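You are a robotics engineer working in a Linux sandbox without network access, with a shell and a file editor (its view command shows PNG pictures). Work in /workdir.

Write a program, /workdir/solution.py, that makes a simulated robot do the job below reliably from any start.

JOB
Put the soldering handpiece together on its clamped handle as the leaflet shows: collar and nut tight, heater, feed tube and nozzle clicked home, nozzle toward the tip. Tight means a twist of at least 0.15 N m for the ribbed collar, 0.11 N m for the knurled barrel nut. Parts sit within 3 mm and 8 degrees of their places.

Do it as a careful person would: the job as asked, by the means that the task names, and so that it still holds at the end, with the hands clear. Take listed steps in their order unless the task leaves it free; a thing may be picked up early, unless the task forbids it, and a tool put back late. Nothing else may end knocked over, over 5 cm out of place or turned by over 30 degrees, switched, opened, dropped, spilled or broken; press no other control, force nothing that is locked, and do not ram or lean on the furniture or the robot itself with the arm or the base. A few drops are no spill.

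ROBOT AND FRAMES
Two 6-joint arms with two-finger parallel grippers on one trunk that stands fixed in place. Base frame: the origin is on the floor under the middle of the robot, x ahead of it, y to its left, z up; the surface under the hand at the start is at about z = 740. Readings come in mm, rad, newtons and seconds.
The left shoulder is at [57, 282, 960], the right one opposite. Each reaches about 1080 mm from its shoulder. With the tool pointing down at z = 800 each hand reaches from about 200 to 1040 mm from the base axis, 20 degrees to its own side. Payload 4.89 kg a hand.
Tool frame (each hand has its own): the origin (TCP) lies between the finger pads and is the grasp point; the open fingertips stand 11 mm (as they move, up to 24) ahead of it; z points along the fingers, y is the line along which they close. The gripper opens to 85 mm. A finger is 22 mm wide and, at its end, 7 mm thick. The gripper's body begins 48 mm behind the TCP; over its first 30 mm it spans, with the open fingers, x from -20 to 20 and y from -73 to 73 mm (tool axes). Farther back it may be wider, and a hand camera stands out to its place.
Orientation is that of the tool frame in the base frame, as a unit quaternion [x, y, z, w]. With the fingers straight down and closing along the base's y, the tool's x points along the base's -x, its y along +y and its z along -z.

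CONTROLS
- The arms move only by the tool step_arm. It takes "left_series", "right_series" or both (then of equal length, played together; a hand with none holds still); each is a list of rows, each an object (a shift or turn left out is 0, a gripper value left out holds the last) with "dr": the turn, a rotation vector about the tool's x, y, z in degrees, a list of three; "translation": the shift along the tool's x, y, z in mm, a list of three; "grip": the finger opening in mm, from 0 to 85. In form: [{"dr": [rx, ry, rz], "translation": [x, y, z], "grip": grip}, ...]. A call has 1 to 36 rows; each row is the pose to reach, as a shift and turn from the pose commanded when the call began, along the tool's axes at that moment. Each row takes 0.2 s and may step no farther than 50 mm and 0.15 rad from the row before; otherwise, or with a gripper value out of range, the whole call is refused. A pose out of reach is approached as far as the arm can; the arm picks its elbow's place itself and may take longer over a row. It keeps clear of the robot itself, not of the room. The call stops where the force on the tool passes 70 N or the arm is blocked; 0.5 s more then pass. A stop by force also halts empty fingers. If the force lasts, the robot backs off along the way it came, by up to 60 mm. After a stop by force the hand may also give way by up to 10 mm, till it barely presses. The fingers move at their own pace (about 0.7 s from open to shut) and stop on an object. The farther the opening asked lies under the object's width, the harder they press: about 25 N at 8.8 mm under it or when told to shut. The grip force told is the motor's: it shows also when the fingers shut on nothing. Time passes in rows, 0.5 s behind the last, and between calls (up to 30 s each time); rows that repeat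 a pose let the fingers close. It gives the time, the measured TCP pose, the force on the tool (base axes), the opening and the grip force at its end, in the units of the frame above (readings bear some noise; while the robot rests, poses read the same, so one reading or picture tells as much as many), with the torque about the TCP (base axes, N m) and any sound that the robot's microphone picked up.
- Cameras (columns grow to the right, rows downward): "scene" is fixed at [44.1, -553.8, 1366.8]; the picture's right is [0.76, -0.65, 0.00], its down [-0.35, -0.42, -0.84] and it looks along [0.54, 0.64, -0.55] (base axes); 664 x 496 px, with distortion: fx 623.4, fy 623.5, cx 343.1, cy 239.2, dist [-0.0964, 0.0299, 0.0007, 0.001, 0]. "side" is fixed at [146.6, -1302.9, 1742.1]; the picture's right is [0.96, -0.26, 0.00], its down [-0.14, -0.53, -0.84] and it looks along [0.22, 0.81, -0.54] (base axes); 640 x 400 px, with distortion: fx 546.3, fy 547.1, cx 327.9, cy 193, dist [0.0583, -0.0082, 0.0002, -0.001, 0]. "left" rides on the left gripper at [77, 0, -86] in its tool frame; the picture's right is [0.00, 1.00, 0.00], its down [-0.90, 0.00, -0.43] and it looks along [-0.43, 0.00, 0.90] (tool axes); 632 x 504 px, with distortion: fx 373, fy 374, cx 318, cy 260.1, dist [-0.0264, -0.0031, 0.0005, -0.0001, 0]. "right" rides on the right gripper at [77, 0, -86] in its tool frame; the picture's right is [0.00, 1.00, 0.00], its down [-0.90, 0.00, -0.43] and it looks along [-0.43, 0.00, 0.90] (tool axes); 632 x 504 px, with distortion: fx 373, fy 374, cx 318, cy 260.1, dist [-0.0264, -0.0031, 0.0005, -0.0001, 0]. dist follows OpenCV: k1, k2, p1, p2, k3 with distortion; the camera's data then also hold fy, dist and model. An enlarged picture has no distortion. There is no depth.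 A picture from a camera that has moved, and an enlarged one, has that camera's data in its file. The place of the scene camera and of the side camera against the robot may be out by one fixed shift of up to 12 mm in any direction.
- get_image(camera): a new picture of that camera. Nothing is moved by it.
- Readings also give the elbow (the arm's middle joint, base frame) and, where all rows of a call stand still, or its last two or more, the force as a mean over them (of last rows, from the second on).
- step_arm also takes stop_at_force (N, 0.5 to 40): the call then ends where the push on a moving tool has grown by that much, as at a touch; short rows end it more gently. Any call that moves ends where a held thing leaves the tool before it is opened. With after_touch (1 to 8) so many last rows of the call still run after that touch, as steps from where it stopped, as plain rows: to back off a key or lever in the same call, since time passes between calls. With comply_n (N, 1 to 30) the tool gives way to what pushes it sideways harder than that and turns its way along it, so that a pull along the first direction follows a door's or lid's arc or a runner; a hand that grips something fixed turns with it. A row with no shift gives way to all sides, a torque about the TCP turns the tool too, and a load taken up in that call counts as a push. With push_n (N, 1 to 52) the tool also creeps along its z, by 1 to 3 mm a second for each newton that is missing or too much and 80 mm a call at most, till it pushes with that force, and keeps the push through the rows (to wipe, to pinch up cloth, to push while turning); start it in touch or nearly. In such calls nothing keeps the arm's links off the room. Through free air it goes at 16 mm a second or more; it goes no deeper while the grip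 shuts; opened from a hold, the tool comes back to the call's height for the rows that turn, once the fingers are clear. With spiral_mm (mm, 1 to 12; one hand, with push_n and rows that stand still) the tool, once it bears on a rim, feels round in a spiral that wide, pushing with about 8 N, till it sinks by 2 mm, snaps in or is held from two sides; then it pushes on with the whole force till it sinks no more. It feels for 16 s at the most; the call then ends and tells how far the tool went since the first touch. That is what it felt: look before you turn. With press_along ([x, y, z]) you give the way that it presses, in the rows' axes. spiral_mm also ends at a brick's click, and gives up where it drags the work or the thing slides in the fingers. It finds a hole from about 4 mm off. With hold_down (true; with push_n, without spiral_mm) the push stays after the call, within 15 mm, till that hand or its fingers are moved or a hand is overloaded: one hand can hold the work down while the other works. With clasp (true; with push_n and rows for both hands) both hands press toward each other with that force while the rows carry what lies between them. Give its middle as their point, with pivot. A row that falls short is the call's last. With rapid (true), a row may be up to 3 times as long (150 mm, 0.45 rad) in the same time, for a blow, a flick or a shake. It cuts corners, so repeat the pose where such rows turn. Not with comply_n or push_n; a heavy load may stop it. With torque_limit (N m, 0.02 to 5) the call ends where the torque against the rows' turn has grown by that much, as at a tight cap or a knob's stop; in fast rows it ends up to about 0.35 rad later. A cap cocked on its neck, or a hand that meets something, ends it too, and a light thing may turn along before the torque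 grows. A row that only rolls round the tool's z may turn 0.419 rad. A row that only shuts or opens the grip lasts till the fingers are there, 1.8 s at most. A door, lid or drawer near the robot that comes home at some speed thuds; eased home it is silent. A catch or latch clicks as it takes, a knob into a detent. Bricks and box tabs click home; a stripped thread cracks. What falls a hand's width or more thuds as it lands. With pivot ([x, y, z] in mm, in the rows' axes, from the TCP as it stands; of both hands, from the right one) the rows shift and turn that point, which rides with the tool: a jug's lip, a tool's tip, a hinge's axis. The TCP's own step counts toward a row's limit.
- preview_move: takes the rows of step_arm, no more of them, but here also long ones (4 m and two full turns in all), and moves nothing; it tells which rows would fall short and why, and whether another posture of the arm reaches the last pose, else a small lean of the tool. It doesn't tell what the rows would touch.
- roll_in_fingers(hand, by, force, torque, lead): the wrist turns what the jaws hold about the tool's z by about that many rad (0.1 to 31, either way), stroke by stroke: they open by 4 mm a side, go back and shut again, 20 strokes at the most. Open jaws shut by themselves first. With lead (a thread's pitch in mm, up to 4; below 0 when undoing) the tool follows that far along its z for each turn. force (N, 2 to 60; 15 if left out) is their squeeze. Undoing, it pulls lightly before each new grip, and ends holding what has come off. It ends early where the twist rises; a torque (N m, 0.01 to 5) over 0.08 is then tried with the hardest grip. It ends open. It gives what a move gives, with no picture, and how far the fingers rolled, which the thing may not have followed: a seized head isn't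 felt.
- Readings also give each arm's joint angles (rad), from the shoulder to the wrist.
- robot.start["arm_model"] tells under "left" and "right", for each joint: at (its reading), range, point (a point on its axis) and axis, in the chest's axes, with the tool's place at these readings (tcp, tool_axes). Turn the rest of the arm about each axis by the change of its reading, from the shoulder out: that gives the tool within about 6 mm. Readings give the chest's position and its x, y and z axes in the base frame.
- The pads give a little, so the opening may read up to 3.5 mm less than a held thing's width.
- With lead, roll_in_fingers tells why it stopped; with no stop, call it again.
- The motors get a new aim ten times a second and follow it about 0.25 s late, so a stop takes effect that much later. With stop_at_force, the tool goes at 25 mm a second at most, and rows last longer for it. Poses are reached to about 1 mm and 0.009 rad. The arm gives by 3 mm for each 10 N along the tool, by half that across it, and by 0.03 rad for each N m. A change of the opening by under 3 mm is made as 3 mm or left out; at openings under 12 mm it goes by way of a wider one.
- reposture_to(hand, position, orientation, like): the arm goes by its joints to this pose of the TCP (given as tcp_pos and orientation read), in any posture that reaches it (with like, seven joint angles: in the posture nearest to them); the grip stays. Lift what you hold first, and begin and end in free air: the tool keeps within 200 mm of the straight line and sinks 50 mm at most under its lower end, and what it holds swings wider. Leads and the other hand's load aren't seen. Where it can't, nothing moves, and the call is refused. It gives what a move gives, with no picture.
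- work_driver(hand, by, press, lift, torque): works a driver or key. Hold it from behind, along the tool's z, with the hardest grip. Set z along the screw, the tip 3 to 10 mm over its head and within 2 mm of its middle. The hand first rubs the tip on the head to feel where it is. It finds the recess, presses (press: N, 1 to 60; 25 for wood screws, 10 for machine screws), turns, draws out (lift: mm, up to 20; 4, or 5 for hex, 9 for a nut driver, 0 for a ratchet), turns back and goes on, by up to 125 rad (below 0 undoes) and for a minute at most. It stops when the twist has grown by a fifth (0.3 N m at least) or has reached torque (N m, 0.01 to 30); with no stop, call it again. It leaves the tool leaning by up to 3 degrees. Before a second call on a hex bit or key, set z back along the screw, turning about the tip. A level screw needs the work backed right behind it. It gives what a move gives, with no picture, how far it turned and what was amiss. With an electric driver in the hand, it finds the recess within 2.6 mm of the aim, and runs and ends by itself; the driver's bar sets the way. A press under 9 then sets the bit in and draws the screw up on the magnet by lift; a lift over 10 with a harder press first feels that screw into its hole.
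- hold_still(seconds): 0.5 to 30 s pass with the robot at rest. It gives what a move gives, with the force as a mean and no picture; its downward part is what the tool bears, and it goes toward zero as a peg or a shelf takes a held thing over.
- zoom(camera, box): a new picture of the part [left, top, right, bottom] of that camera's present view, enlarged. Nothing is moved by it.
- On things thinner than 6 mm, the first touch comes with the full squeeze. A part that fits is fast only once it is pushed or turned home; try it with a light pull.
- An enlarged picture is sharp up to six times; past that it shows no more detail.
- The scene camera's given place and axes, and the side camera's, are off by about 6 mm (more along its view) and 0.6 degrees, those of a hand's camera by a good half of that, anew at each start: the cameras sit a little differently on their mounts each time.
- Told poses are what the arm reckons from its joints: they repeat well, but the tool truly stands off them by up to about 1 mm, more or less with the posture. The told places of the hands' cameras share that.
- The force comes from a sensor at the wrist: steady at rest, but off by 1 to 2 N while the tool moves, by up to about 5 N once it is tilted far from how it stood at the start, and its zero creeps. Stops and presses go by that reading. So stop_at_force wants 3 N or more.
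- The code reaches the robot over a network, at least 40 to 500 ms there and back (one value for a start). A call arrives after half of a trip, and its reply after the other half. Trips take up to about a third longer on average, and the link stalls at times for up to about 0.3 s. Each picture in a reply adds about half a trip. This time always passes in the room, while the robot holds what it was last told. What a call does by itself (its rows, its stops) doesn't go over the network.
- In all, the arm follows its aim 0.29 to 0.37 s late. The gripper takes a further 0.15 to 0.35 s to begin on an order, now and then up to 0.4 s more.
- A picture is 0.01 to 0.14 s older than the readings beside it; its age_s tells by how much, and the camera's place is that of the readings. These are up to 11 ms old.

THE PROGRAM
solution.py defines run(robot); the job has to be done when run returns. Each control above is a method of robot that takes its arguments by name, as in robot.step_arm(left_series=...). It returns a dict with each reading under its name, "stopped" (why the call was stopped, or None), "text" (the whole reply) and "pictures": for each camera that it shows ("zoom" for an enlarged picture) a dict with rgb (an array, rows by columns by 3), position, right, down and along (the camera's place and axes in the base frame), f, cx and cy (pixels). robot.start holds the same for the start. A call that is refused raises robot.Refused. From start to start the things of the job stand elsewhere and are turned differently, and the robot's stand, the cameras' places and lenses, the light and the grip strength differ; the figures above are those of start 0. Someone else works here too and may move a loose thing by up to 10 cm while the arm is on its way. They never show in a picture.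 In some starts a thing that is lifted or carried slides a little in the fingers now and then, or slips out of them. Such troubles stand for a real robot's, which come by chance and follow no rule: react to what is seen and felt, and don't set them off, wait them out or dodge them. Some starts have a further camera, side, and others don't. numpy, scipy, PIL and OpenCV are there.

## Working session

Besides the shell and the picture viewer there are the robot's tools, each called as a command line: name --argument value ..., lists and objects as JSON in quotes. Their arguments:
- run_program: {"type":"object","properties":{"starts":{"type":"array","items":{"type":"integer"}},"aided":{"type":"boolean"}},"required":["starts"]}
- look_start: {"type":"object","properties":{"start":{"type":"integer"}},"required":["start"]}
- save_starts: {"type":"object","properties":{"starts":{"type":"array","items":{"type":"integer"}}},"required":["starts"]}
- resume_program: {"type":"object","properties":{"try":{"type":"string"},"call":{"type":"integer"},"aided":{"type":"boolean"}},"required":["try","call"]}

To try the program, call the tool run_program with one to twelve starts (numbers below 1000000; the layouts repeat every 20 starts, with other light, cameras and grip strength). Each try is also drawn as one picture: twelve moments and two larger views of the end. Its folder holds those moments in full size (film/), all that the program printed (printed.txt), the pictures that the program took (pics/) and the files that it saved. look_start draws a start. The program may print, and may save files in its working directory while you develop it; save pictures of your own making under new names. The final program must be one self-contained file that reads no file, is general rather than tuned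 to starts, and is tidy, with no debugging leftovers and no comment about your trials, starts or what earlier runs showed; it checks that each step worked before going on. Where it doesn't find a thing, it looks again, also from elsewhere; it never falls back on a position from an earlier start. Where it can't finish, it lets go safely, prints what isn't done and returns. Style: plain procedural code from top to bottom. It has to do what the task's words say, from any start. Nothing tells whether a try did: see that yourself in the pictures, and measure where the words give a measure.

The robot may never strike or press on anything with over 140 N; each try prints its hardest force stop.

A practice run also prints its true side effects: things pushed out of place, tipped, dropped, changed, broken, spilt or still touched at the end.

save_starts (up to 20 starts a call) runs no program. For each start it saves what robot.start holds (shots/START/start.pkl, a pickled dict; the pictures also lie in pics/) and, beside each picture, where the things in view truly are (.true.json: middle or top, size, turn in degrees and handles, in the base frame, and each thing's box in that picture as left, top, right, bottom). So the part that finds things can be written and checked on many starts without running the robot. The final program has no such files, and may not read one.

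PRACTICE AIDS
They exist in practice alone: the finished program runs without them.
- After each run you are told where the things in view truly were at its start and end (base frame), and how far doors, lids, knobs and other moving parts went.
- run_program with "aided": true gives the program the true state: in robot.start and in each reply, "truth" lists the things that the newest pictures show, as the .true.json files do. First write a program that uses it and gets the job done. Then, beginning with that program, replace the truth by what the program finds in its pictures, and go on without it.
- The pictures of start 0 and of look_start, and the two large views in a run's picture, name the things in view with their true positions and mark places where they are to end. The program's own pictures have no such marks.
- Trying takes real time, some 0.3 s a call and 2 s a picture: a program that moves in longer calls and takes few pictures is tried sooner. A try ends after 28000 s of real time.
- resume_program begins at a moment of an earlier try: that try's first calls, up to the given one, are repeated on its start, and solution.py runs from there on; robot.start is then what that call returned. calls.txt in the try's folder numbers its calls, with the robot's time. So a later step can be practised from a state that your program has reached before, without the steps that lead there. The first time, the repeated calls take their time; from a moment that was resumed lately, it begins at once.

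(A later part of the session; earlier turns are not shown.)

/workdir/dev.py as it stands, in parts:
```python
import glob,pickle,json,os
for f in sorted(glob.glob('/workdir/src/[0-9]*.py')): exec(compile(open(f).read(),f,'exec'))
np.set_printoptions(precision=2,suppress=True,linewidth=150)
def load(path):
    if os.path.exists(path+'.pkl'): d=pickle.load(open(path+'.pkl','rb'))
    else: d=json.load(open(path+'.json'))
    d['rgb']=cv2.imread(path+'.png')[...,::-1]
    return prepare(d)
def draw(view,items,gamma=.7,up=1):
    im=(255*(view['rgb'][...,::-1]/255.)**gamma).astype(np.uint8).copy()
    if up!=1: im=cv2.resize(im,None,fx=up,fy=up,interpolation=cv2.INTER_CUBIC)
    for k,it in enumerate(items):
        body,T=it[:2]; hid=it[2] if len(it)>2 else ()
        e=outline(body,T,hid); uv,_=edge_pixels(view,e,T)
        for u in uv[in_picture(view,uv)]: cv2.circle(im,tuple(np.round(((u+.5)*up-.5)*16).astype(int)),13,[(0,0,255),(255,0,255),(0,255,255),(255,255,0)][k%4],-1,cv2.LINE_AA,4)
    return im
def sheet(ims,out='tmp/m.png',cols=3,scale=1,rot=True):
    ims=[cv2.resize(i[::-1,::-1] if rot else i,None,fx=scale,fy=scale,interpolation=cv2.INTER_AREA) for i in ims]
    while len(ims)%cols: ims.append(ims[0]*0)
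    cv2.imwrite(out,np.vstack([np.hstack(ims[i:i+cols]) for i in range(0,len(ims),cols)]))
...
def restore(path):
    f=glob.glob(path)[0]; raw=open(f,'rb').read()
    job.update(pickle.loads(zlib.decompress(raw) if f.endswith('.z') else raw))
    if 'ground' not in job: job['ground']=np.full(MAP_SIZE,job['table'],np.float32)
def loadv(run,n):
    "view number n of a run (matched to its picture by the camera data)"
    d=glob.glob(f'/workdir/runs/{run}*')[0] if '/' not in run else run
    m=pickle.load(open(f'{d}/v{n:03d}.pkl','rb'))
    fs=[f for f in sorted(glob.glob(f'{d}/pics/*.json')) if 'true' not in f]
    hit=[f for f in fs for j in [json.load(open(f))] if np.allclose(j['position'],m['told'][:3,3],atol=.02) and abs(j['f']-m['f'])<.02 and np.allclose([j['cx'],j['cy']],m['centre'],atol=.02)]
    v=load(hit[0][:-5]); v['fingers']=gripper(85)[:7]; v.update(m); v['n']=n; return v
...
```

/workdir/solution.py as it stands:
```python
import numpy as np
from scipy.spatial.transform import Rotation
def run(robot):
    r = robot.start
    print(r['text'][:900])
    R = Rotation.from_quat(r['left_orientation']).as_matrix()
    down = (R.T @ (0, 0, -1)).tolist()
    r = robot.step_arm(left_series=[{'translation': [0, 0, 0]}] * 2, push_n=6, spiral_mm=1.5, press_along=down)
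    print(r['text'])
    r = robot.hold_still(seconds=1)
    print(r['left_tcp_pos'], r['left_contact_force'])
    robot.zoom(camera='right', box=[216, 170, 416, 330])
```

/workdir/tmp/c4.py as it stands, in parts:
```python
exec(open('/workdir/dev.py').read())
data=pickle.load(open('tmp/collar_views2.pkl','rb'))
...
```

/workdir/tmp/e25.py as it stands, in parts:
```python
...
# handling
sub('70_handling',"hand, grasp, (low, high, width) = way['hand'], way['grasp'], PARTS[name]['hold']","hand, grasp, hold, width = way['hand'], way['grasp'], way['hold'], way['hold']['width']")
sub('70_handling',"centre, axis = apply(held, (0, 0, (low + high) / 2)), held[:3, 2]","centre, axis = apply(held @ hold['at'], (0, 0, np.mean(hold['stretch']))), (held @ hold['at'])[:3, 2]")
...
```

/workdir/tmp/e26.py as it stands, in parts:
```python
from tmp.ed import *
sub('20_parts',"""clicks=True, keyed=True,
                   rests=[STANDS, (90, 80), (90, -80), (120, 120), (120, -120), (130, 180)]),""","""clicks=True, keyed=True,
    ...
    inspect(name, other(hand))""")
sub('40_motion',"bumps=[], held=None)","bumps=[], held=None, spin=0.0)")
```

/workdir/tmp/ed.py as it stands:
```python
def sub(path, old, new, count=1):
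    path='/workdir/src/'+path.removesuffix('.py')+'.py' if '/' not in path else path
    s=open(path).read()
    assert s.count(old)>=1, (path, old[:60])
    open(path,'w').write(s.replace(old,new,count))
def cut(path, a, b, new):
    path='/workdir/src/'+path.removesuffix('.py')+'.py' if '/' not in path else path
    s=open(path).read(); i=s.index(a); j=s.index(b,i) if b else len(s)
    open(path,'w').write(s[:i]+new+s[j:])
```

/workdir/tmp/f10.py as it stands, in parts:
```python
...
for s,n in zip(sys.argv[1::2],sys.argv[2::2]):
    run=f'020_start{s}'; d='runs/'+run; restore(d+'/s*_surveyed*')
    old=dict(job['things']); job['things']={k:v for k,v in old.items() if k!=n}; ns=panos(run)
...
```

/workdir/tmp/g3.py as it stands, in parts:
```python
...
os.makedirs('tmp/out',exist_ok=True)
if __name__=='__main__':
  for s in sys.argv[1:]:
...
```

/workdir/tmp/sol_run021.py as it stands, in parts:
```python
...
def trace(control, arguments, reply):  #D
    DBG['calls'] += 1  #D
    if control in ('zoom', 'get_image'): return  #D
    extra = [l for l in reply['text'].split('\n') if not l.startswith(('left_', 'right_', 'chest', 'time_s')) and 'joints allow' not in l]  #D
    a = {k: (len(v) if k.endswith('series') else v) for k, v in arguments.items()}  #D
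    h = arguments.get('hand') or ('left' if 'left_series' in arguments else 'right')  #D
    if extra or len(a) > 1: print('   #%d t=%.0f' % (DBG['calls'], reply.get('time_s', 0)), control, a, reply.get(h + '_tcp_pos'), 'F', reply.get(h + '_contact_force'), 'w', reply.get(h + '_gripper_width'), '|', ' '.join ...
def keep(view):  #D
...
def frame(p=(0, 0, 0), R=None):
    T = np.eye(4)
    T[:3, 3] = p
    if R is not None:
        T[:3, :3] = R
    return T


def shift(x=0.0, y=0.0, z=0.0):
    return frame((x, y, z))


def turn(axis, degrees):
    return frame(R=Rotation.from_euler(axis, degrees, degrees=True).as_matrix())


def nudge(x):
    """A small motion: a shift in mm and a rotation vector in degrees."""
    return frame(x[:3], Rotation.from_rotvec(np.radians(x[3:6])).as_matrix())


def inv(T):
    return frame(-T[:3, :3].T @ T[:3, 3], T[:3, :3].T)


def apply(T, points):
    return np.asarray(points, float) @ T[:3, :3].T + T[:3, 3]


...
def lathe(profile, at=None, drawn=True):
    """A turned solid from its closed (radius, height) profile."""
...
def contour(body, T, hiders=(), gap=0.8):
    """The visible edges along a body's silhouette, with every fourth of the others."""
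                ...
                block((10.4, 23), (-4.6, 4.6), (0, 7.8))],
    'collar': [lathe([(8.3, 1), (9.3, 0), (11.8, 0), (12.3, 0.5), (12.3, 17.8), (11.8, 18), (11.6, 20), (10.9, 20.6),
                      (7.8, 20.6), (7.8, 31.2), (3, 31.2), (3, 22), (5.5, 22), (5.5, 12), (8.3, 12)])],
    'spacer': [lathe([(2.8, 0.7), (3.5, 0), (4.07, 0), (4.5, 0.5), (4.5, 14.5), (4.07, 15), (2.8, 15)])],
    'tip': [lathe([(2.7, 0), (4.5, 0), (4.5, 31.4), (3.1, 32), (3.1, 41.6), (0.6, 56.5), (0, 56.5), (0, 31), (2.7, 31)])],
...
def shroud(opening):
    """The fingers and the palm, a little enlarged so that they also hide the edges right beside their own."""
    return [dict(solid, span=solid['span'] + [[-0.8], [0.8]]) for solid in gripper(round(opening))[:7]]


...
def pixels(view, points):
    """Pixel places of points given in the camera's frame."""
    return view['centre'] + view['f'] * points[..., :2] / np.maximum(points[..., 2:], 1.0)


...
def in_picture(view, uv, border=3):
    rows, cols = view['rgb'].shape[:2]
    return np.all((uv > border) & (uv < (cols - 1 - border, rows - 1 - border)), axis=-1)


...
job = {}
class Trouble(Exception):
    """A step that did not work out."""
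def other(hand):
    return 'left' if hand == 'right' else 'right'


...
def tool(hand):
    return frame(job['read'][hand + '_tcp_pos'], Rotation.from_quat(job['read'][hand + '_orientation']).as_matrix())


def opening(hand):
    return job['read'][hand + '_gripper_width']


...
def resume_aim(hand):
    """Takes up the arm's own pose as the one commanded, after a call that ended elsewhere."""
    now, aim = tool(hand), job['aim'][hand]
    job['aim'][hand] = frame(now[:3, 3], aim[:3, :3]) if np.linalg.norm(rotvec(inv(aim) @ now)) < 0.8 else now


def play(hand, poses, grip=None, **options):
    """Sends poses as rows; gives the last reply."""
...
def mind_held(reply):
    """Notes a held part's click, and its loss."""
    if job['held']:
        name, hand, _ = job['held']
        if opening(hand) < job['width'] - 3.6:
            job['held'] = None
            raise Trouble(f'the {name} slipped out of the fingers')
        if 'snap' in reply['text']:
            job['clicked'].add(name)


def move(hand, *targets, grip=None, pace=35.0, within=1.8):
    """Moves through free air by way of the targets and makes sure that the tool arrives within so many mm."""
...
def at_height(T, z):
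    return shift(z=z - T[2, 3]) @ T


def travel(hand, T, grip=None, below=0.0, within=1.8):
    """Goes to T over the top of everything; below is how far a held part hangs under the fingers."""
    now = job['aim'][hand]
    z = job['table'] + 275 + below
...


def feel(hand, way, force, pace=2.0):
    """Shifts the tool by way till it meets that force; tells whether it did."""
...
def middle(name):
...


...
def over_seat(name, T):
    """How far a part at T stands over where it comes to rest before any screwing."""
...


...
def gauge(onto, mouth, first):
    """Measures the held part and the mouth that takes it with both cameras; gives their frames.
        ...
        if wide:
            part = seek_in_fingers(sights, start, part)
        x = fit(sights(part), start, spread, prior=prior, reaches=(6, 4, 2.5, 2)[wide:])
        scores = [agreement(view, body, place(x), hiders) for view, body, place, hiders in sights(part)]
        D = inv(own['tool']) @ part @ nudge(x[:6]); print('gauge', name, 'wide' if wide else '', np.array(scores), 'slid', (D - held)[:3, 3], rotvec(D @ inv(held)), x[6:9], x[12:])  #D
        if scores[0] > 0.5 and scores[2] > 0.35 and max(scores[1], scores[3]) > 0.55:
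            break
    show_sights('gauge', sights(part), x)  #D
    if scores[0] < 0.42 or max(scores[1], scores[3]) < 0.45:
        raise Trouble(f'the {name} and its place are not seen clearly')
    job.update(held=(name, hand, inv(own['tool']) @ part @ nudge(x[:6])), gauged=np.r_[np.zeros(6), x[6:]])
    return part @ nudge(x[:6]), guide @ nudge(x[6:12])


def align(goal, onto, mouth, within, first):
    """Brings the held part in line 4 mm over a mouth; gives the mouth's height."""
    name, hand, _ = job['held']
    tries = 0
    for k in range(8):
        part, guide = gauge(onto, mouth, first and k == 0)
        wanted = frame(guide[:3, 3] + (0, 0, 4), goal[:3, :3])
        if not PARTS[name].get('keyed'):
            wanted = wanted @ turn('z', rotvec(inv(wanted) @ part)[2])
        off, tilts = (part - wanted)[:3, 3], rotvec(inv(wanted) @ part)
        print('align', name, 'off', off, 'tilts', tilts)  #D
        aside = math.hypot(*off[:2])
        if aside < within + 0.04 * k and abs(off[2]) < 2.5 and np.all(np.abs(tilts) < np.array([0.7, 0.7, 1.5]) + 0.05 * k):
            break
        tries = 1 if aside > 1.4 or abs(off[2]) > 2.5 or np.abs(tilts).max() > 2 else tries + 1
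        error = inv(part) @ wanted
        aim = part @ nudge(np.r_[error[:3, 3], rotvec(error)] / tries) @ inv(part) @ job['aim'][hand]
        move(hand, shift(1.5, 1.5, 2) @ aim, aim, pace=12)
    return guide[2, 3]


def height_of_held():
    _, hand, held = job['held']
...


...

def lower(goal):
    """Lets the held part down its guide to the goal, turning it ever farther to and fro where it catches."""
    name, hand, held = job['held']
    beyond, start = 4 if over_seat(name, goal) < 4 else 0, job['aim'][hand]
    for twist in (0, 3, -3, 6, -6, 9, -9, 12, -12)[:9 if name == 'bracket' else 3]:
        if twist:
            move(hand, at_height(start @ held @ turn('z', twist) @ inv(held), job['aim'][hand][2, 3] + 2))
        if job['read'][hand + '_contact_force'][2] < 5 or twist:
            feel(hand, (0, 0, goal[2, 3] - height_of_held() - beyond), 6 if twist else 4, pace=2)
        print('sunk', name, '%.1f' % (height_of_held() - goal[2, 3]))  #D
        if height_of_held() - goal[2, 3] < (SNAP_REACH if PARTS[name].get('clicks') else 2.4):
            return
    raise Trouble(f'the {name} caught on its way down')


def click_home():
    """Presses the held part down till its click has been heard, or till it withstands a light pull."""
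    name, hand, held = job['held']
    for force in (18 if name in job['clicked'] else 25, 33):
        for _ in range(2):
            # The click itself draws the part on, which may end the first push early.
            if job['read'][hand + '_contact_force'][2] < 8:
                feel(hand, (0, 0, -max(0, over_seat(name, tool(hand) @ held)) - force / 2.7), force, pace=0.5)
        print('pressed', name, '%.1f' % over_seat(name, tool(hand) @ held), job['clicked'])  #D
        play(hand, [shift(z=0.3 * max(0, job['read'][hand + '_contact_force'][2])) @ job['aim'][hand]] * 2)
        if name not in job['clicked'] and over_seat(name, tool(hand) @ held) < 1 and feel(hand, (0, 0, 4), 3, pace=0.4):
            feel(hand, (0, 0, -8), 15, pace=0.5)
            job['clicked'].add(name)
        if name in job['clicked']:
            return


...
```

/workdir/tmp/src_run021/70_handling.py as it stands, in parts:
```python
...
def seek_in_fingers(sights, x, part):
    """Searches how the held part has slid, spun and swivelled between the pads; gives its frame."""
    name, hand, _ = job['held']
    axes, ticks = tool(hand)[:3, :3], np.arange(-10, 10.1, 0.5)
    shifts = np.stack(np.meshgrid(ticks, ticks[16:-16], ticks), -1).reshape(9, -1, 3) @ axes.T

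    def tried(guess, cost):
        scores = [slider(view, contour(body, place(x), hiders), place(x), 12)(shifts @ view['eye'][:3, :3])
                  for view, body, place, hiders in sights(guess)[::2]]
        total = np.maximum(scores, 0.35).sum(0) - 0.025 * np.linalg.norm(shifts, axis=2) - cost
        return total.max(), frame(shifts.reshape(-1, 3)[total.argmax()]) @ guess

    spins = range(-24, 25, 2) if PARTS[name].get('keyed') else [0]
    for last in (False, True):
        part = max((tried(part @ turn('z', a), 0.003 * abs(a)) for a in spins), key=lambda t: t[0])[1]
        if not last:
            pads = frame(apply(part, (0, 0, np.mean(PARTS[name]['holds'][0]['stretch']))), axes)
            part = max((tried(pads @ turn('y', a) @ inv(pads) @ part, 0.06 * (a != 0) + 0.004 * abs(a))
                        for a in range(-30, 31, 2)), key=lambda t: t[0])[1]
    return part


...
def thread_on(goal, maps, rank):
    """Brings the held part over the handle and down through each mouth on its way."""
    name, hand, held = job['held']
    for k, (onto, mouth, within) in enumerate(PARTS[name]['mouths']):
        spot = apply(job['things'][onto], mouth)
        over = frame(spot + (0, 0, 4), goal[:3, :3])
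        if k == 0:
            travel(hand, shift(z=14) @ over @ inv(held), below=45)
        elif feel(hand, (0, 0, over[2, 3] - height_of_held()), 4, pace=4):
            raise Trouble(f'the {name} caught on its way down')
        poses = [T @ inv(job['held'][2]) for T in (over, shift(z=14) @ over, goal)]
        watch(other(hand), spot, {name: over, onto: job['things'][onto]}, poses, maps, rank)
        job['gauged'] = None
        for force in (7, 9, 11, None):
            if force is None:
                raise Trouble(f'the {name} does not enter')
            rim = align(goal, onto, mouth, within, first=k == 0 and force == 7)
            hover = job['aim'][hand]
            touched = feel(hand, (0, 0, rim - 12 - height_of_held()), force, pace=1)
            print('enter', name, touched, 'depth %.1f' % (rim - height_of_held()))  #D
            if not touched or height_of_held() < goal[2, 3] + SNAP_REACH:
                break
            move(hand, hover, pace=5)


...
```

```bash
cd /workdir && cp tmp/sol_run021.py solution.py && cat > tmp/g4.py <<'E'
"replay gauges of a run: g4.py RUN part|all [first|all] S.."
exec(open('/workdir/dev.py').read())
import sys,io,contextlib,time
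os.makedirs('tmp/out',exist_ok=True)
show_sights=lambda tag,s,x: LAST.update(s=s,x=x)
LAST={}
def cases(d):
    for f in sorted(glob.glob(d+'/g*.pkl'),key=lambda f:int(os.path.basename(f)[1:-4])):
        yield int(os.path.basename(f)[1:-4]),pickle.load(open(f,'rb'))
def replay(d,n,c,disturb=None):
    global look,tool
    onto,mouth,first,held,things,w=c; name,hand,H=held
    vs={hand:loadv(d,n),other(hand):loadv(d,n+1)}; vs[hand]['fingers']=shroud(w)
    if disturb is not None: H=inv(vs[hand]['tool'])@disturb(vs[hand]['tool']@H)
    look=lambda h,*a: vs[h]; tool=lambda h: vs[h]['tool']
    job.update(held=(name,hand,H),things=things); job['read'][hand+'_gripper_width']=w
    if first: job['gauged']=None
    os.chdir('tmp/out'); out=io.StringIO(); r=None
    try:
        with contextlib.redirect_stdout(out): r=gauge(onto,mouth,first)
    except Trouble as t: out.write('FAIL')
    finally: os.chdir('/workdir')
    counts=[int(in_picture(v,pixels(v,apply(p(LAST['x']),contour(b,p(LAST['x']),h)[:,:3]))).sum()) for v,b,p,h in LAST['s']]
    return r,out.getvalue().strip().replace('\n',' || '),counts
if __name__=='__main__':
  run_,part,which=sys.argv[1:4]
  for s in sys.argv[4:]:
    d=f'/workdir/runs/{run_}_start{s}'; restore(d+'/s*_surveyed*'); job['gauged']=None; k=0
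    for n,c in cases(d):
        if part not in ('all',c[3][0]) or which=='first' and not c[2]: continue
        k+=1
        if s=='79' and n>400: break
        r,text,counts=replay(d,n,c)
        print(s,n,text,counts,flush=True)
E
(./py tmp/g4.py 021 all first 76 77 78 79 80 81 > tmp/g_old_a.txt 2>&1 &) ; time ./py tmp/g4.py 021 all first 82 83 84 85 86 87 > tmp/g_old_b.txt 2>&1; sleep 20; cat tmp/g_old_?.txt | sed -E 's/slid.*\] \[([0-9]+, )/[\1/' | sort -k4,4 -s | cut -c1-100
```

```text
76 264 gauge barrel wide [0.74 0.78 0.8  0.65] [128, 185, 121, 105]
77 255 gauge barrel wide [0.8  0.66 0.77 0.74] [132, 183, 119, 105]
78 393 gauge barrel wide [0.88 0.85 0.76 0.63] [122, 189, 118, 108]
79 390 gauge barrel wide [0.88 0.83 0.7  0.68] [96, 186, 118, 106]
80 267 gauge barrel wide [0.9  0.76 0.8  0.69] [102, 180, 121, 101]
81 239 gauge barrel wide [0.85 0.74 0.81 0.65] [131, 182, 121, 103]
82 248 gauge barrel wide [0.83 0.72 0.79 0.66] [97, 181, 123, 87]
83 252 gauge barrel wide [0.77 0.7  0.84 0.55] [100, 184, 121, 99]
84 425 gauge barrel wide [0.75 0.77 0.8  0.58] [139, 180, 123, 103]
85 574 gauge barrel wide [0.71 0.66 0.78 0.69] [102, 167, 122, 103]
86 504 gauge barrel wide [0.59 0.71 0.84 0.62] [108, 181, 121, 101]
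87 308 gauge barrel wide [0.86 0.77 0.71 0.73] [110, 181, 123, 105]
76 118 gauge bracket wide [0.86 0.68 0.66 0.68] [362, 80, 230, 83]
77 122 gauge bracket wide [0.79 0.93 0.56 0.67] [345, 136, 219, 80]
78 203 gauge bracket wide [0.67 0.89 0.53 0.74] [220, 122, 176, 85]
79 262 gauge bracket wide [0.7  0.92 0.7  0.78] [223, 127, 195, 81]
80 116 gauge bracket wide [0.9  0.91 0.7  0.72] [345, 109, 250, 81]
81 120 gauge bracket wide [0.72 0.95 0.63 0.67] [284, 117, 149, 83]
82 118 gauge bracket wide [0.81 0.92 0.65 0.84] [298, 76, 138, 83]
83 118 gauge bracket wide [0.79 0.9  0.77 0.9 ] [254, 106, 144, 82]
84 129 gauge bracket wide [0.78 0.64 0.57 0.82] [277, 115, 192, 83]
85 206 gauge bracket wide [0.69 0.86 0.6  0.72] [263, 118, 149, 78]
86 129 gauge bracket wide [0.71 0.27 0.54 0.75] [268, 82, 222, 81]
87 141 gauge bracket wide [0.81 0.86 0.76 0.72] [285, 122, 104, 82]
76 158 gauge collar wide [0.74 0.69 0.48 0.88] [207, 81, 115, 81]
77 156 gauge collar wide [0.72 0.72 0.86 0.76] [216, 84, 75, 83]
78 255 gauge collar wide [0.27 0.83 0.73 0.71] slid [-1.54  0.34  2.33] [ 0.09 -0.19 -0.25] [0.56 0.
78 264 gauge collar wide [0.21 0.69 0.66 0.82] slid [-1.87 -0.45  2.03] [-0.02  0.13  0.05] [0.37 0.
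78 273 gauge collar wide [0.3  0.76 0.88 0.67] slid [-1.51  0.45  2.17] [ 0.09 -1.71 -0.22] [0.46 0.
78 302 gauge collar wide [0.61 0.82 0.9  0.7 ] [240, 81, 106, 86]
79 296 gauge collar wide [0.76 0.75 0.79 0.79] [191, 82, 101, 83]
80 162 gauge collar wide [0.73 0.81 0.58 0.85] [170, 168, 252, 84]
81 151 gauge collar wide [0.68 0.88 0.58 0.86] [199, 178, 173, 82]
82 154 gauge collar wide [0.78 0.82 0.83 0.73] [218, 83, 151, 78]
83 152 gauge collar wide [0.72 0.73 0.9  0.82] [209, 76, 106, 83]
84 312 gauge collar wide [0.67 0.8  0.68 0.84] [176, 170, 199, 84]
85 480 gauge collar wide [0.7  0.59 0.9  0.77] [228, 79, 104, 86]
86 231 gauge collar wide [0.78 0.83 0.59 0.76] [194, 81, 129, 80]
87 177 gauge collar wide [0.77 0.7  0.54 0.74] [208, 79, 228, 82]
76 89 gauge heater wide [0.87 0.79 0.77 0.79] [46, 226, 137, 232]
77 89 gauge heater wide [0.6  0.77 0.73 0.82] [77, 217, 138, 230]
78 97 gauge heater wide [0.85 0.79 0.73 0.77] [81, 224, 134, 237]
79 89 gauge heater wide [0.65 0.82 0.01 0.68] [155, 199, 150, 233]
79 101 gauge heater wide [ 0.53  0.81 -0.05  0.84] [127, 209, 141, 233]
79 114 gauge heater wide [ 0.62  0.81 -0.11  0.81] [131, 209, 135, 236]
79 221 gauge heater wide [0.75 0.8  0.72 0.81] [100, 243, 98, 239]
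80 89 gauge heater wide [0.86 0.8  0.78 0.79] [48, 218, 135, 232]
81 89 gauge heater wide [0.84 0.77 0.78 0.81] [46, 214, 135, 233]
82 89 gauge heater wide [0.88 0.79 0.74 0.83] [44, 211, 137, 216]
83 89 gauge heater wide [0.88 0.76 0.76 0.74] [48, 224, 139, 224]
84 97 gauge heater wide [0.89 0.81 0.77 0.81] [81, 223, 137, 238]
85 104 gauge heater wide [0.74 0.75 0.7  0.8 ] [42, 214, 134, 237]
86 97 gauge heater wide [0.68 0.78 0.75 0.81] [52, 217, 138, 235]
87 89 gauge heater wide [0.91 0.83 0.72 0.79] [48, 225, 137, 234]
76 376 gauge nozzle wide [0.71 0.82 0.58 0.64] [132, 145, 60, 128]
77 372 gauge nozzle wide [0.64 0.77 0.43 0.71] [130, 151, 84, 132]
78 499 gauge nozzle wide [0.78 0.85 0.46 0.64] [100, 177, 95, 122]
80 377 gauge nozzle wide [0.67 0.82 0.31 0.73] [150, 149, 90, 128]
81 356 gauge nozzle wide [0.77 0.75 0.34 0.65] [142, 166, 93, 127]
82 352 gauge nozzle wide [0.75 0.72 0.4  0.77] [145, 169, 91, 126]
83 369 gauge nozzle wide [0.77 0.84 0.54 0.75] [130, 155, 29, 125]
84 612 gauge nozzle wide [0.68 0.81 0.63 0.71] [113, 144, 91, 124]
86 606 gauge nozzle wide [ 0.76  0.74 -0.03  0.69] [131, 174, 69, 126]
87 407 gauge nozzle wide [0.75 0.86 0.56 0.7 ] [126, 148, 59, 126]
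76 292 gauge nut wide [0.84 0.59 0.79 0.53] [200, 65, 100, 77]
77 286 gauge nut wide [0.86 0.57 0.62 0.59] [202, 54, 105, 73]
78 423 gauge nut wide [0.82 0.55 0.57 0.76] [164, 58, 107, 73]
80 294 gauge nut wide [0.87 0.55 0.53 0.62] [162, 67, 99, 78]
81 268 gauge nut wide [ 0.71  0.53 -0.03  0.73] [151, 71, 92, 73]
82 277 gauge nut wide [0.6  0.53 0.52 0.61] [183, 50, 108, 78]
83 283 gauge nut wide [0.83 0.65 0.74 0.56] [160, 71, 104, 74]
84 450 gauge nut wide [0.87 0.62 0.64 0.57] [161, 74, 99, 78]
86 531 gauge nut wide [0.84 0.61 0.56 0.66] [172, 51, 102, 80]
87 335 gauge nut wide [0.77 0.53 0.68 0.67] [163, 71, 94, 76]
76 209 gauge spacer wide [0.83 0.9  0.81 0.82] [52, 134, 40, 85]
77 195 gauge spacer wide [0.83 0.81 0.68 0.63] [67, 138, 42, 83]
78 343 gauge spacer wide [0.88 0.91 0.74 0.74] [65, 134, 38, 86]
79 339 gauge spacer wide [0.8  0.93 0.8  0.85] [69, 132, 44, 85]
80 201 gauge spacer wide [0.83 0.92 0.65 0.63] [53, 138, 43, 81]
81 191 gauge spacer wide [0.83 0.74 0.8  0.83] [47, 136, 41, 81]
82 193 gauge spacer wide [0.88 0.76 0.78 0.76] [46, 137, 44, 80]
83 196 gauge spacer wide [0.79 0.88 0.75 0.75] [48, 138, 43, 81]
84 357 gauge spacer wide [0.83 0.83 0.74 0.81] [52, 133, 40, 85]
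85 522 gauge spacer wide [0.77 0.69 0.75 0.79] [52, 136, 38, 84]
86 272 gauge spacer wide [0.85 0.68 0.82 0.78] [48, 137, 40, 82]
87 252 gauge spacer wide [0.86 0.81 0.68 0.7 ] [47, 132, 43, 83]
76 234 gauge tip wide [0.74 0.9  0.78 0.67] [80, 93, 49, 83]
77 221 gauge tip wide [0.7  0.9  0.51 0.63] [91, 96, 54, 83]
78 368 gauge tip wide [0.85 0.94 0.71 0.69] [88, 93, 48, 86]
79 365 gauge tip wide [0.78 0.89 0.85 0.82] [46, 93, 46, 83]
80 231 gauge tip wide [0.81 0.88 0.73 0.84] [64, 97, 49, 84]
81 215 gauge tip wide [0.8  0.82 0.7  0.84] [75, 94, 52, 83]
82 218 gauge tip wide [0.79 0.83 0.75 0.79] [63, 98, 53, 80]
83 221 gauge tip wide [0.82 0.9  0.76 0.71] [60, 97, 50, 81]
84 397 gauge tip wide [0.76 0.89 0.75 0.83] [76, 93, 50, 84]
85 547 gauge tip wide [0.82 0.83 0.76 0.81] [74, 96, 48, 83]
86 393 gauge tip wide [0.66 0.8  0.58 0.8 ] [67, 79, 58, 80]
87 282 gauge tip wide [0.82 0.89 0.78 0.77] [75, 92, 52, 86]
76 346 gauge tube wide [0.75 0.82 0.69 0.77] [135, 153, 136, 206]
77 340 gauge tube wide [0.72 0.75 0.73 0.77] [143, 180, 134, 224]
78 472 gauge tube wide [0.75 0.77 0.65 0.65] [149, 157, 135, 138]
80 344 gauge tube wide [0.76 0.75 0.76 0.7 ] [148, 162, 131, 141]
81 329 gauge tube wide [0.78 0.8  0.74 0.73] [142, 170, 138, 188]
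82 325 gauge tube wide [0.8  0.74 0.72 0.78] [142, 191, 133, 218]
83 338 gauge tube wide [0.8  0.84 0.7  0.62] [134, 162, 137, 192]
84 576 gauge tube wide [0.72 0.81 0.72 0.74] [105, 96, 135, 203]
86 577 gauge tube wide [0.75 0.72 0.69 0.67] [140, 177, 132, 212]
87 381 gauge tube wide [0.83 0.83 0.67 0.76] [133, 152, 134, 211]
real	1m9.017s
user	1m6.754s
sys	0m1.502s
```

```bash
cd /workdir && python3 - <<'E'
import cv2,numpy as np
fs=['021_start81/d268_gauge.jpg','021_start81/d269_gauge.jpg','021_start86/d606_gauge.jpg','021_start86/d607_gauge.jpg','021_start80/d378_gauge.jpg','021_start78/d255_gauge.jpg']
ims=[cv2.imread('runs/'+f)[::-1,::-1] for f in fs]
ims=[cv2.resize(i,(560,446)) for i in ims]
cv2.imwrite('tmp/m.png',np.vstack([np.hstack(ims[:3]),np.hstack(ims[3:])]))
E
grep -A8 "^gauge nut wide" runs/021_start81/log.txt | head -9| cut -c1-170;  grep -A8 "^gauge nozzle wide" runs/021_start86/log.txt | head -12 | cut -c1-170
```

```text
gauge nut wide [ 0.71  0.53 -0.03  0.73] slid [ 2.39 -0.92  1.39] [-0.04 -0.1   0.01] [-1.27 -2.06 -0.65] [2.16 3.24 0.34]
align nut off [-1.28 -0.3  12.18] tilts [-0.22 -0.08  0.  ]
gauge nut  [0.14 0.35 0.   0.75] slid [ 0.07 -0.01  0.08] [-0.09 -0.04  0.02] [-1.73 -1.98 -0.51] [2.29 3.35 0.29]
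gauge nut wide [0.83 0.35 0.23 0.74] slid [0.6  0.05 0.41] [ 0.01 -3.83 -0.  ] [-0.94 -1.43 -0.32] [1.72 2.72 0.03]
align nut off [-0.98 -0.03 -0.25] tilts [-0.2  -3.92  0.  ]
gauge nut  [0.88 0.38 0.34 0.73] slid [ 0.01 -0.01  0.  ] [ 0.09  0.06 -0.01] [-1.05 -1.58 -0.04] [ 1.82  2.87 -0.31]
gauge nut wide [ 0.89 -0.01  0.23  0.74] slid [ 0.12  0.01 -0.14] [-0.02  0.12  0.  ] [0.22 0.62 0.08] [ 0.23  0.81 -0.31]
align nut off [-1.35 -2.62  0.03] tilts [0.3  0.15 0.  ]
gauge nut  [0.88 0.09 0.21 0.75] slid [ 0.03 -0.   -0.01] [ 0.01  0.08 -0.  ] [0.21 0.65 0.05] [ 0.3   0.81 -0.3 ]
gauge nozzle wide [ 0.76  0.74 -0.02  0.69] slid [ 0.32 -0.66 -1.  ] [ 0.16  0.08 -0.24] [-0.76 -1.38  0.69] [ 0.19  2.55 -0.43]
align nozzle off [-0.3  -0.13 14.99] tilts [ 0.42 -0.44  0.6 ]
gauge nozzle  [0.74 0.72 0.41 0.7 ] slid [-0.01 -0.03  0.03] [ 0.1   0.05 -0.14] [-0.81 -1.17  1.07] [-0.05  2.48 -0.7 ]
align nozzle off [ 0.12  0.22 -0.08] tilts [0.18 0.21 0.16]
   #611 t=1324 step_arm {'right_series': 16, 'stop_at_force': 7} [561.0, -1.2, 941.2] F [0.5, 0.7, -0.6] w 10.0 | stopped in row 11 (right hand): the force on the tool ch
enter nozzle True depth 3.0
   #612 t=1325 step_arm {'right_series': 5, 'stop_at_force': 4} [561.0, -1.2, 941.2] F [0.3, 0.9, -0.8] w 10.0 | stopped in row 3 (right hand): the force on the tool chan
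sunk nozzle 5.7
   #613 t=1332 step_arm {'right_series': 30, 'stop_at_force': 25} [561.4, -1.2, 936.4] F [-2.3, -1.7, 20.7] w 10.0 | heard: snap
```

View /workdir/tmp/m.png

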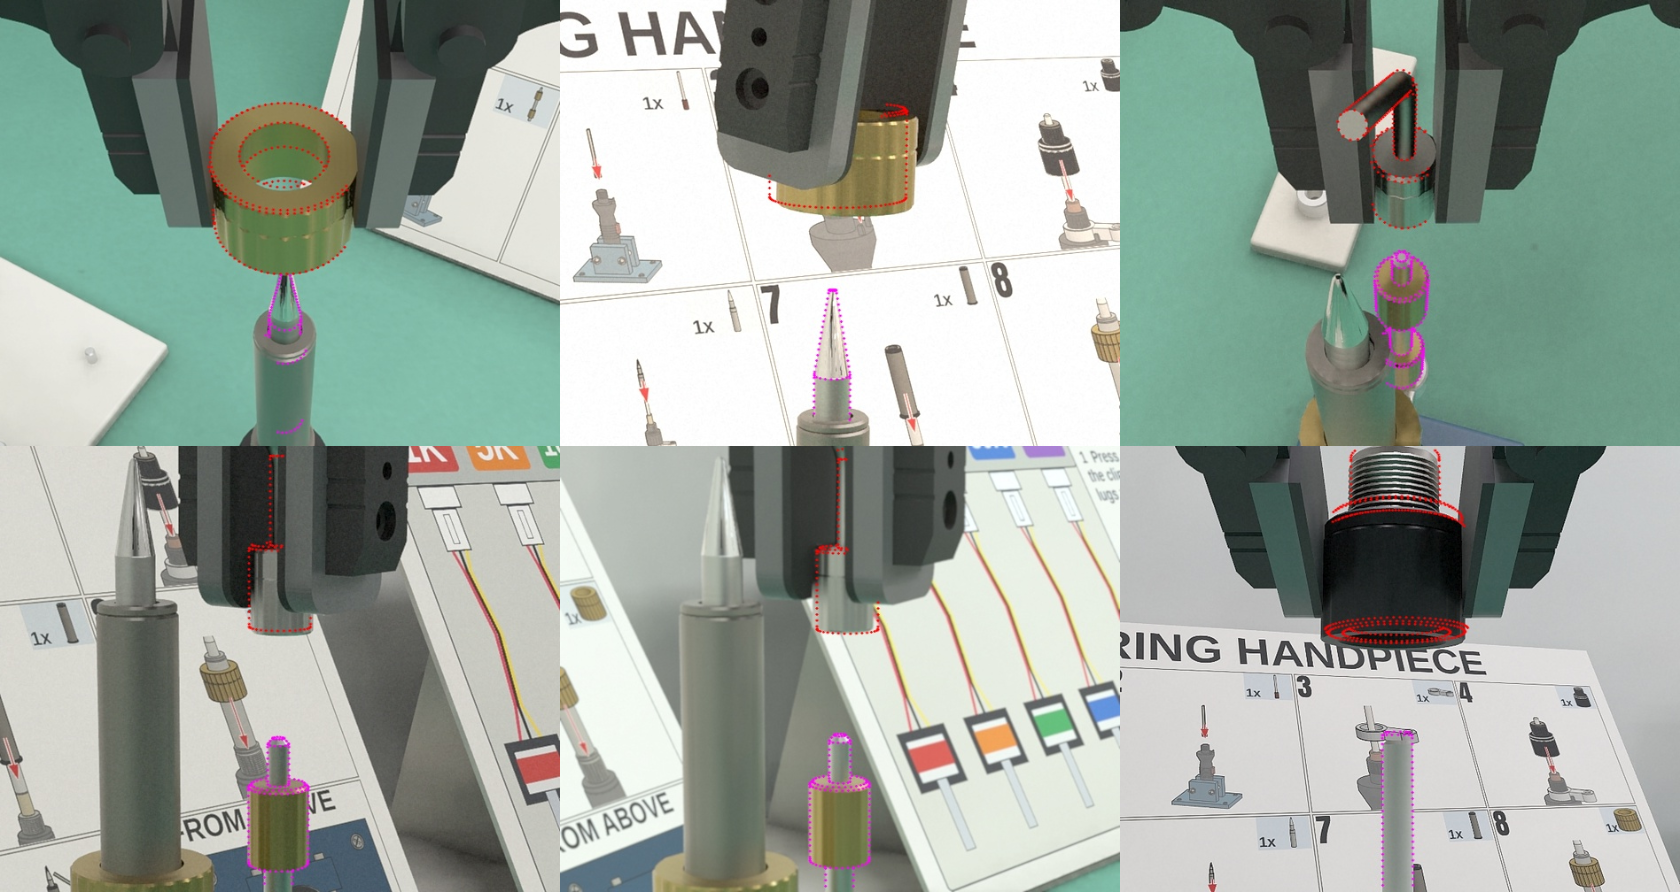

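```bash
cd /workdir && cat tmp/ed.py && cat > tmp/e27.py <<'E'
from tmp.ed import *
cut('20_parts', "    'collar': [lathe(", "    'spacer': [lathe(", """    'collar': [lathe([(8.3, 1), (9.3, 0), (12.25, 0), (12.25, 17.3), (12, 17.3), (12, 19.7), (11.4, 20.3), (7.9, 20.3),
                      (7.9, 31.5), (7.2, 32.2), (3.1, 32.2), (3.1, 22), (8.3, 12)])],
""")
sub('40_motion', "if opening(hand) < job['width'] - 3.6:", "if opening(hand) < 1.5:")
sub('70_handling', """            travel(hand, shift(z=14) @ over @ inv(held), below=45)
        elif""", """            travel(hand, shift(z=54) @ over @ inv(held), below=45)
            if feel(hand, (0, 0, -40), 5, pace=4):
                # It hangs lower in the fingers than it did.
                job['held'] = (name, hand, inv(tool(hand)) @ at_height(tool(hand) @ held, spot[2]))
                move(hand, shift(z=18) @ job['aim'][hand], pace=7)
        elif""")
sub('70_handling', """    spins = range(-24, 25, 2) if PARTS[name].get('keyed') else [0]
    for last in (False, True):
""", """    hold = PARTS[name]['holds'][0]['stretch']
    part = max((tried(shift(z=-drop) @ part, 0.008 * drop) for drop in np.arange(0, 2 * middle(name)[2] - hold[0] - 12, 10).tolist() or [0]),
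               key=lambda t: t[0])[1]
    spins = range(-24, 25, 2) if PARTS[name].get('keyed') else [0]
    for last in (False, True):
""")
E
./py tmp/e27.py && sed -n '/^def seek_in_fingers/,/^def gauge/p' src/70_handling.py
```

```text
def sub(path, old, new, count=1):
    path='/workdir/src/'+path.removesuffix('.py')+'.py' if '/' not in path else path
    s=open(path).read()
    assert s.count(old)>=1, (path, old[:60])
    open(path,'w').write(s.replace(old,new,count))
def cut(path, a, b, new):
    path='/workdir/src/'+path.removesuffix('.py')+'.py' if '/' not in path else path
    s=open(path).read(); i=s.index(a); j=s.index(b,i) if b else len(s)
    open(path,'w').write(s[:i]+new+s[j:])
def seek_in_fingers(sights, x, part):
    """Searches how the held part has slid, spun and swivelled between the pads; gives its frame."""
    name, hand, _ = job['held']
    axes, ticks = tool(hand)[:3, :3], np.arange(-10, 10.1, 0.5)
    shifts = np.stack(np.meshgrid(ticks, ticks[16:-16], ticks), -1).reshape(9, -1, 3) @ axes.T

    def tried(guess, cost):
        scores = [slider(view, contour(body, place(x), hiders), place(x), 12)(shifts @ view['eye'][:3, :3])
                  for view, body, place, hiders in sights(guess)[::2]]
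        total = np.maximum(scores, 0.35).sum(0) - 0.025 * np.linalg.norm(shifts, axis=2) - cost
        return total.max(), frame(shifts.reshape(-1, 3)[total.argmax()]) @ guess

    hold = PARTS[name]['holds'][0]['stretch']
    part = max((tried(shift(z=-drop) @ part, 0.008 * drop) for drop in np.arange(0, 2 * middle(name)[2] - hold[0] - 12, 10).tolist() or [0]),
               key=lambda t: t[0])[1]
    spins = range(-24, 25, 2) if PARTS[name].get('keyed') else [0]
    for last in (False, True):
        part = max((tried(part @ turn('z', a), 0.003 * abs(a)) for a in spins), key=lambda t: t[0])[1]
        if not last:
            pads = frame(apply(part, (0, 0, np.mean(PARTS[name]['holds'][0]['stretch']))), axes)
            part = max((tried(pads @ turn('y', a) @ inv(pads) @ part, 0.06 * (a != 0) + 0.004 * abs(a))
                        for a in range(-30, 31, 2)), key=lambda t: t[0])[1]
    return part


def gauge(onto, mouth, first):
```

```bash
cd /workdir && cat > tmp/e28.py <<'E'
from tmp.ed import *
cut('70_handling', "    hold = PARTS[name]['holds'][0]['stretch']\n    part = max(", "def gauge(", """    def spun(guess):
        return max((tried(guess @ turn('z', a), 0.003 * abs(a)) for a in (range(-24, 25, 2) if PARTS[name].get('keyed') else [0])),
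                   key=lambda t: t[0])

    def swivelled(guess):
        pads = frame(apply(guess, (0, 0, np.mean(PARTS[name]['holds'][0]['stretch']))), axes)
        return max((tried(pads @ turn('y', a) @ inv(pads) @ guess, 0.06 * (a != 0) + 0.004 * abs(a)) for a in range(-30, 31, 2)),
                   key=lambda t: t[0])

    score, found = spun(swivelled(spun(part)[1])[1])
    if score < 1.2:
        other_score, lower_down = spun(swivelled(spun(shift(z=-15) @ part)[1])[1])
        if other_score > score + 0.2:
            return lower_down
    return found


""")
sub('70_handling', """    if scores[0] < 0.42 or max(scores[1], scores[3]) < 0.45:
""", """    far = np.linalg.norm((part @ nudge(x[:6]) - own['tool'] @ held)[:3, 3]) > 5
    if scores[0] < 0.42 and scores[2] < 0.6 or far and scores[2] < 0.2 or max(scores[1], scores[3]) < 0.45:
""")
sub('70_handling', """        move(hand, shift(1.5, 1.5, 2) @ aim, aim, pace=12)
""", """        above = [at_height(job['aim'][hand], aim[2, 3] + 2)] if off[2] < -2.5 else []
        move(hand, *above, shift(1.5, 1.5, 2) @ aim, aim, pace=12)
""")
cut('70_handling', "def lower(goal):", "def click_home", '''def lower(goal):
    """Lets the held part down its guide to the goal; where it catches, feels round for the way and turns it to and fro."""
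    name, hand, held = job['held']
    beyond, start = 4 if over_seat(name, goal) < 4 else 0, job['aim'][hand]
    deep_enough = goal[2, 3] + (SNAP_REACH + 1 if PARTS[name].get('clicks') else 2.4)
    for twist in (0, 3, -3, 6, -6, 9, -9, 12, -12)[:9 if name == 'bracket' else 5]:
        if twist:
            move(hand, at_height(start @ held @ turn('z', twist) @ inv(held), job['aim'][hand][2, 3] + 2))
        if job['read'][hand + '_contact_force'][2] < 5 or twist:
            feel(hand, (0, 0, goal[2, 3] - height_of_held() - beyond), 6 if twist else 4, pace=2)
        print('sunk', name, '%.1f' % (height_of_held() - goal[2, 3]))  #D
        if height_of_held() > deep_enough and not PARTS[name].get('keyed'):
            play(hand, [job['aim'][hand]] * 2, push_n=6, spiral_mm=1.5, press_along=(-job['aim'][hand][2, :3]).tolist())
            resume_aim(hand)
            print('spiralled', name, '%.1f' % (height_of_held() - goal[2, 3]))  #D
        if height_of_held() < deep_enough:
            return
    raise Trouble(f'the {name} caught on its way down')


''')
E
./py tmp/e28.py; grep -h "^sunk \(heater\|tube\|nozzle\)" runs/021*/log.txt runs/018*/log.txt | sort | awk '{printf "%s %s; ", $2,$3}'; echo
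(./py tmp/g4.py 021 all first 76 77 78 79 80 81 > tmp/g_new_a.txt 2>&1 &) ; time ./py tmp/g4.py 021 all first 82 83 84 85 86 87 > tmp/g_new_b.txt 2>&1; sleep 20; cat tmp/g_old_?.txt > tmp/ga; cat tmp/g_new_?.txt > tmp/gb; diff tmp/ga tmp/gb | grep '^>' | sed -E 's/\] \[[^]]*\] \[[^]]*\] \[[^]]*\]$/]/' | cut -c1-140
```

```text
heater -0.1; heater 0.3; heater 0.6; heater 0.8; heater 0.8; heater 0.8; heater 0.9; heater 1.0; heater 1.0; heater 1.1; heater 1.1; heater 1.1; heater 1.2; heater 1.2; heater 1.4; heater 1.4; heater 1.5; heater 1.5; heater 1.6; heater 1.6; heater 1.8; heater 1.8; heater 2.0; heater 2.2; nozzle 0.2; nozzle 0.2; nozzle 0.4; nozzle 0.5; nozzle 0.5; nozzle 0.7; nozzle 1.0; nozzle 1.2; nozzle 1.4; nozzle 1.6; nozzle 1.7; nozzle 1.8; nozzle 2.1; nozzle 2.4; nozzle 3.5; nozzle 3.9; nozzle 3.9; nozzle 4.0; nozzle 4.1; nozzle 4.1; nozzle 4.1; nozzle 4.1; nozzle 4.6; nozzle 4.7; nozzle 4.7; nozzle 5.0; nozzle 5.1; nozzle 5.1; nozzle 5.2; nozzle 5.7; nozzle 5.7; tube -0.4; tube 0.8; tube 1.0; tube 1.1; tube 1.2; tube 1.2; tube 1.2; tube 1.4; tube 1.5; tube 1.6; tube 1.6; tube 1.6; tube 1.7; tube 1.7; tube 1.8; tube 1.8; tube 1.9; tube 2.0; tube 2.1; tube 2.3; 
> 76 158 gauge collar wide [0.64 0.69 0.73 0.84] slid [ 0.45  0.62 -1.82] [ 0.    0.43 -0.01]
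> 76 209 gauge spacer wide [0.83 0.9  0.81 0.82] slid [-0.01  0.6  -0.6 ] [0.13 0.08 0.  ]
> 76 346 gauge tube wide [0.75 0.81 0.69 0.74] slid [ 1.13  0.82 -1.17] [-0.16  0.4   0.03]
> 77 156 gauge collar wide [0.82 0.71 0.81 0.75] slid [-2.11 -1.17  0.19] [ 0.16  0.16 -0.44]
> 77 195 gauge spacer wide [0.83 0.82 0.68 0.63] slid [-0.18  0.98 -0.16] [-0.13  0.13  0.  ]
> 77 340 gauge tube wide [0.72 0.74 0.73 0.76] slid [-0.02 -0.72 -0.6 ] [-0.31  0.12  0.05]
> 78 255 gauge collar wide [0.18 0.85 0.75 0.71] slid [-1.59  0.03  2.26] [-0.02 -1.64  0.06]
> 78 264 gauge collar wide [0.21 0.7  0.61 0.81] slid [-2.46 -0.93  1.46] [-0.03 -0.15  0.07]
> 78 273 gauge collar wide [0.46 0.76 0.64 0.68] slid [-1.44  0.97  1.21] [-0.04  0.28  0.12]
> 78 302 gauge collar wide [0.75 0.82 0.87 0.7 ] slid [-0.44  1.01  2.12] [-0.14 -1.12  0.36]
> 78 343 gauge spacer wide [0.88 0.93 0.73 0.74] slid [ 0.66  0.88 -1.58] [0.08 0.06 0.  ]
> 78 472 gauge tube wide [0.75 0.76 0.65 0.65] slid [ 0.08 -0.35 -0.3 ] [-0.09  0.13  0.02]
> 79 89 gauge heater wide [0.88 0.81 0.86 0.79] slid [-0.48  0.32 19.48] [-0.02 -0.07 -0.  ]
> 79 101 gauge heater wide [0.92 0.78 0.8  0.84] slid [-0.88 -0.63 13.2 ] [-0.11  6.5   0.  ]
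> 79 114 gauge heater wide [0.9  0.81 0.76 0.81] slid [-0.91 -0.13 11.32] [-0.02 10.21  0.  ]
> 79 296 gauge collar wide [0.85 0.72 0.83 0.79] slid [-0.83  0.34  0.65] [-0.1  -0.33  0.27]
> 79 339 gauge spacer wide [0.8  0.93 0.8  0.85] slid [-0.63 -0.98 -0.67] [-0.01  0.1   0.  ]
> 80 162 gauge collar wide [0.73 0.84 0.63 0.84] slid [-1.11 -0.37  1.15] [-0.04  0.22 -0.11]
> 80 201 gauge spacer wide [0.83 0.92 0.65 0.63] slid [-0.41 -0.67 -0.06] [ 0.01  0.08 -0.  ]
> 80 344 gauge tube wide [0.76 0.75 0.76 0.72] slid [ 0.67 -0.5  -0.64] [-0.12  0.04  0.02]
> 81 151 gauge collar wide [0.81 0.89 0.68 0.85] slid [ 0.83 -0.82 -0.97] [0.14 0.24 0.39]
> 81 191 gauge spacer wide [0.83 0.75 0.78 0.83] slid [-1.81  0.41 -0.49] [-0.07  0.06 -0.  ]
> 81 329 gauge tube wide [0.79 0.81 0.74 0.74] slid [ 0.06 -0.64 -0.2 ] [-0.22  0.21  0.04]
> 82 154 gauge collar wide [0.84 0.82 0.82 0.74] slid [-0.73 -0.16  0.93] [ 0.09 -0.22 -0.25]
> 82 193 gauge spacer wide [0.88 0.77 0.78 0.76] slid [ 0.33 -0.09 -0.57] [ 0.01  1.83 -0.  ]
> 82 325 gauge tube wide [0.8  0.74 0.72 0.79] slid [ 0.29 -1.3   0.33] [ 0.17  0.33 -0.03]
> 82 352 gauge nozzle wide [0.75 0.72 0.4  0.74] slid [-0.44 -1.31  0.12] [ 0.11  0.19 -0.11]
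> 83 152 gauge collar wide [0.83 0.73 0.89 0.83] slid [-0.13 -0.66  0.15] [ 0.1  -0.96 -0.27]
> 83 196 gauge spacer wide [0.79 0.87 0.75 0.75] slid [-0.46 -0.21 -0.54] [-0.09  0.07 -0.  ]
> 83 338 gauge tube wide [0.8  0.85 0.7  0.62] slid [-0.28 -0.46 -0.13] [-0.1   0.2   0.02]
> 84 312 gauge collar wide [0.84 0.82 0.69 0.85] slid [0.04 0.52 0.46] [-0.02 -5.82 -0.07]
> 84 357 gauge spacer wide [0.83 0.82 0.74 0.81] slid [ 0.11  0.54 -0.12] [-0.01  0.07 -0.  ]
> 84 576 gauge tube wide [0.7  0.81 0.72 0.74] slid [-1.13  0.64  0.12] [-0.05  0.4  -0.13]
> 85 480 gauge collar wide [0.8  0.6  0.89 0.76] slid [-0.07  0.65  0.63] [-0.09 -0.23  0.26]
> 85 522 gauge spacer wide [0.77 0.69 0.75 0.8 ] slid [-0.03  0.6  -1.12] [ 0.03  0.1  -0.  ]
> 86 231 gauge collar wide [0.85 0.83 0.77 0.74] slid [-1.29 -0.5  -1.73] [-0.06  6.65  0.2 ]
> 86 272 gauge spacer wide [0.85 0.7  0.82 0.78] slid [-0.04 -0.5  -1.73] [-0.05  0.18  0.  ]
> 86 577 gauge tube wide [0.75 0.73 0.68 0.69] slid [ 0.67 -0.66  0.19] [ 0.03  0.36 -0.01]
> 87 177 gauge collar wide [0.89 0.7  0.64 0.74] slid [-1.35  0.73 -0.61] [-0.07  0.72  0.19]
> 87 381 gauge tube wide [0.82 0.84 0.66 0.75] slid [ 0.    0.62 -0.27] [ 0.14  0.13 -0.02]
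real	1m14.655s
user	1m13.027s
sys	0m0.729s
```

```bash
cd /workdir && cat > tmp/g5.py <<'E'
import sys
args=sys.argv[1:]
exec(open('/workdir/tmp/g4.py').read().replace("if __name__=='__main__':","if 0:"))
d=f'/workdir/runs/{args[0]}'; restore(d+'/s*_surveyed*'); job['gauged']=None; ims=[]
for n,c in cases(d):
    if str(n) in args[1:]:
        r,text,counts=replay(d,n,c); print(text,counts)
        S,x=LAST['s'],LAST['x']
        for k in (0,2): ims.append(draw(S[k][0],[(b,p(x),h) for v,b,p,h in S[k:k+2]]))
sheet(ims,cols=2)
E
./py tmp/g5.py 021_start78 255 264; grep "^way collar" runs/021_start78/log.txt; grep -A3 "^way collar" runs/021_start78/log.txt | cut -c1-200 | head -4
```

```text
gauge collar wide [0.18 0.85 0.75 0.71] slid [-1.59  0.03  2.26] [-0.02 -1.64  0.06] [0.31 0.8  1.25] [ 1.17 -1.26 -0.35] [185, 83, 99, 89]
gauge collar wide [0.21 0.7  0.61 0.81] slid [-2.46 -0.93  1.46] [-0.03 -0.15  0.07] [0.46 0.78 1.89] [ 1.24 -0.67 -1.31] [194, 83, 122, 85]
way collar stage right 2.9 slant 9 10 [14.86  0.   13.34] 39 39 over -107 spin 0
way collar fit left 2.8 slant 40 70 [14.46  0.   23.98] 39 36 over 0 spin 0
way collar fit left 2.8 slant 40 70 [14.46  0.   23.98] 39 36 over 0 spin 0
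way collar stage right 2.9 slant 9 10 [14.86  0.   13.34] 39 39 over -107 spin 0
confirm collar 0.63 [ 0.95 -0.27 -0.51]
   #230 t=454 step_arm {'right_series': 5, 'stop_at_force': 5} [765.8, -171.2, 793.0] F [0.1, 0.0, 0.3] w 38.8 | 
   #231 t=456 step_arm {'right_series': 7, 'stop_at_force': 5} [763.1, -168.7, 767.8] F [0.7, -0.3, 0.5] w 38.8 | 
```

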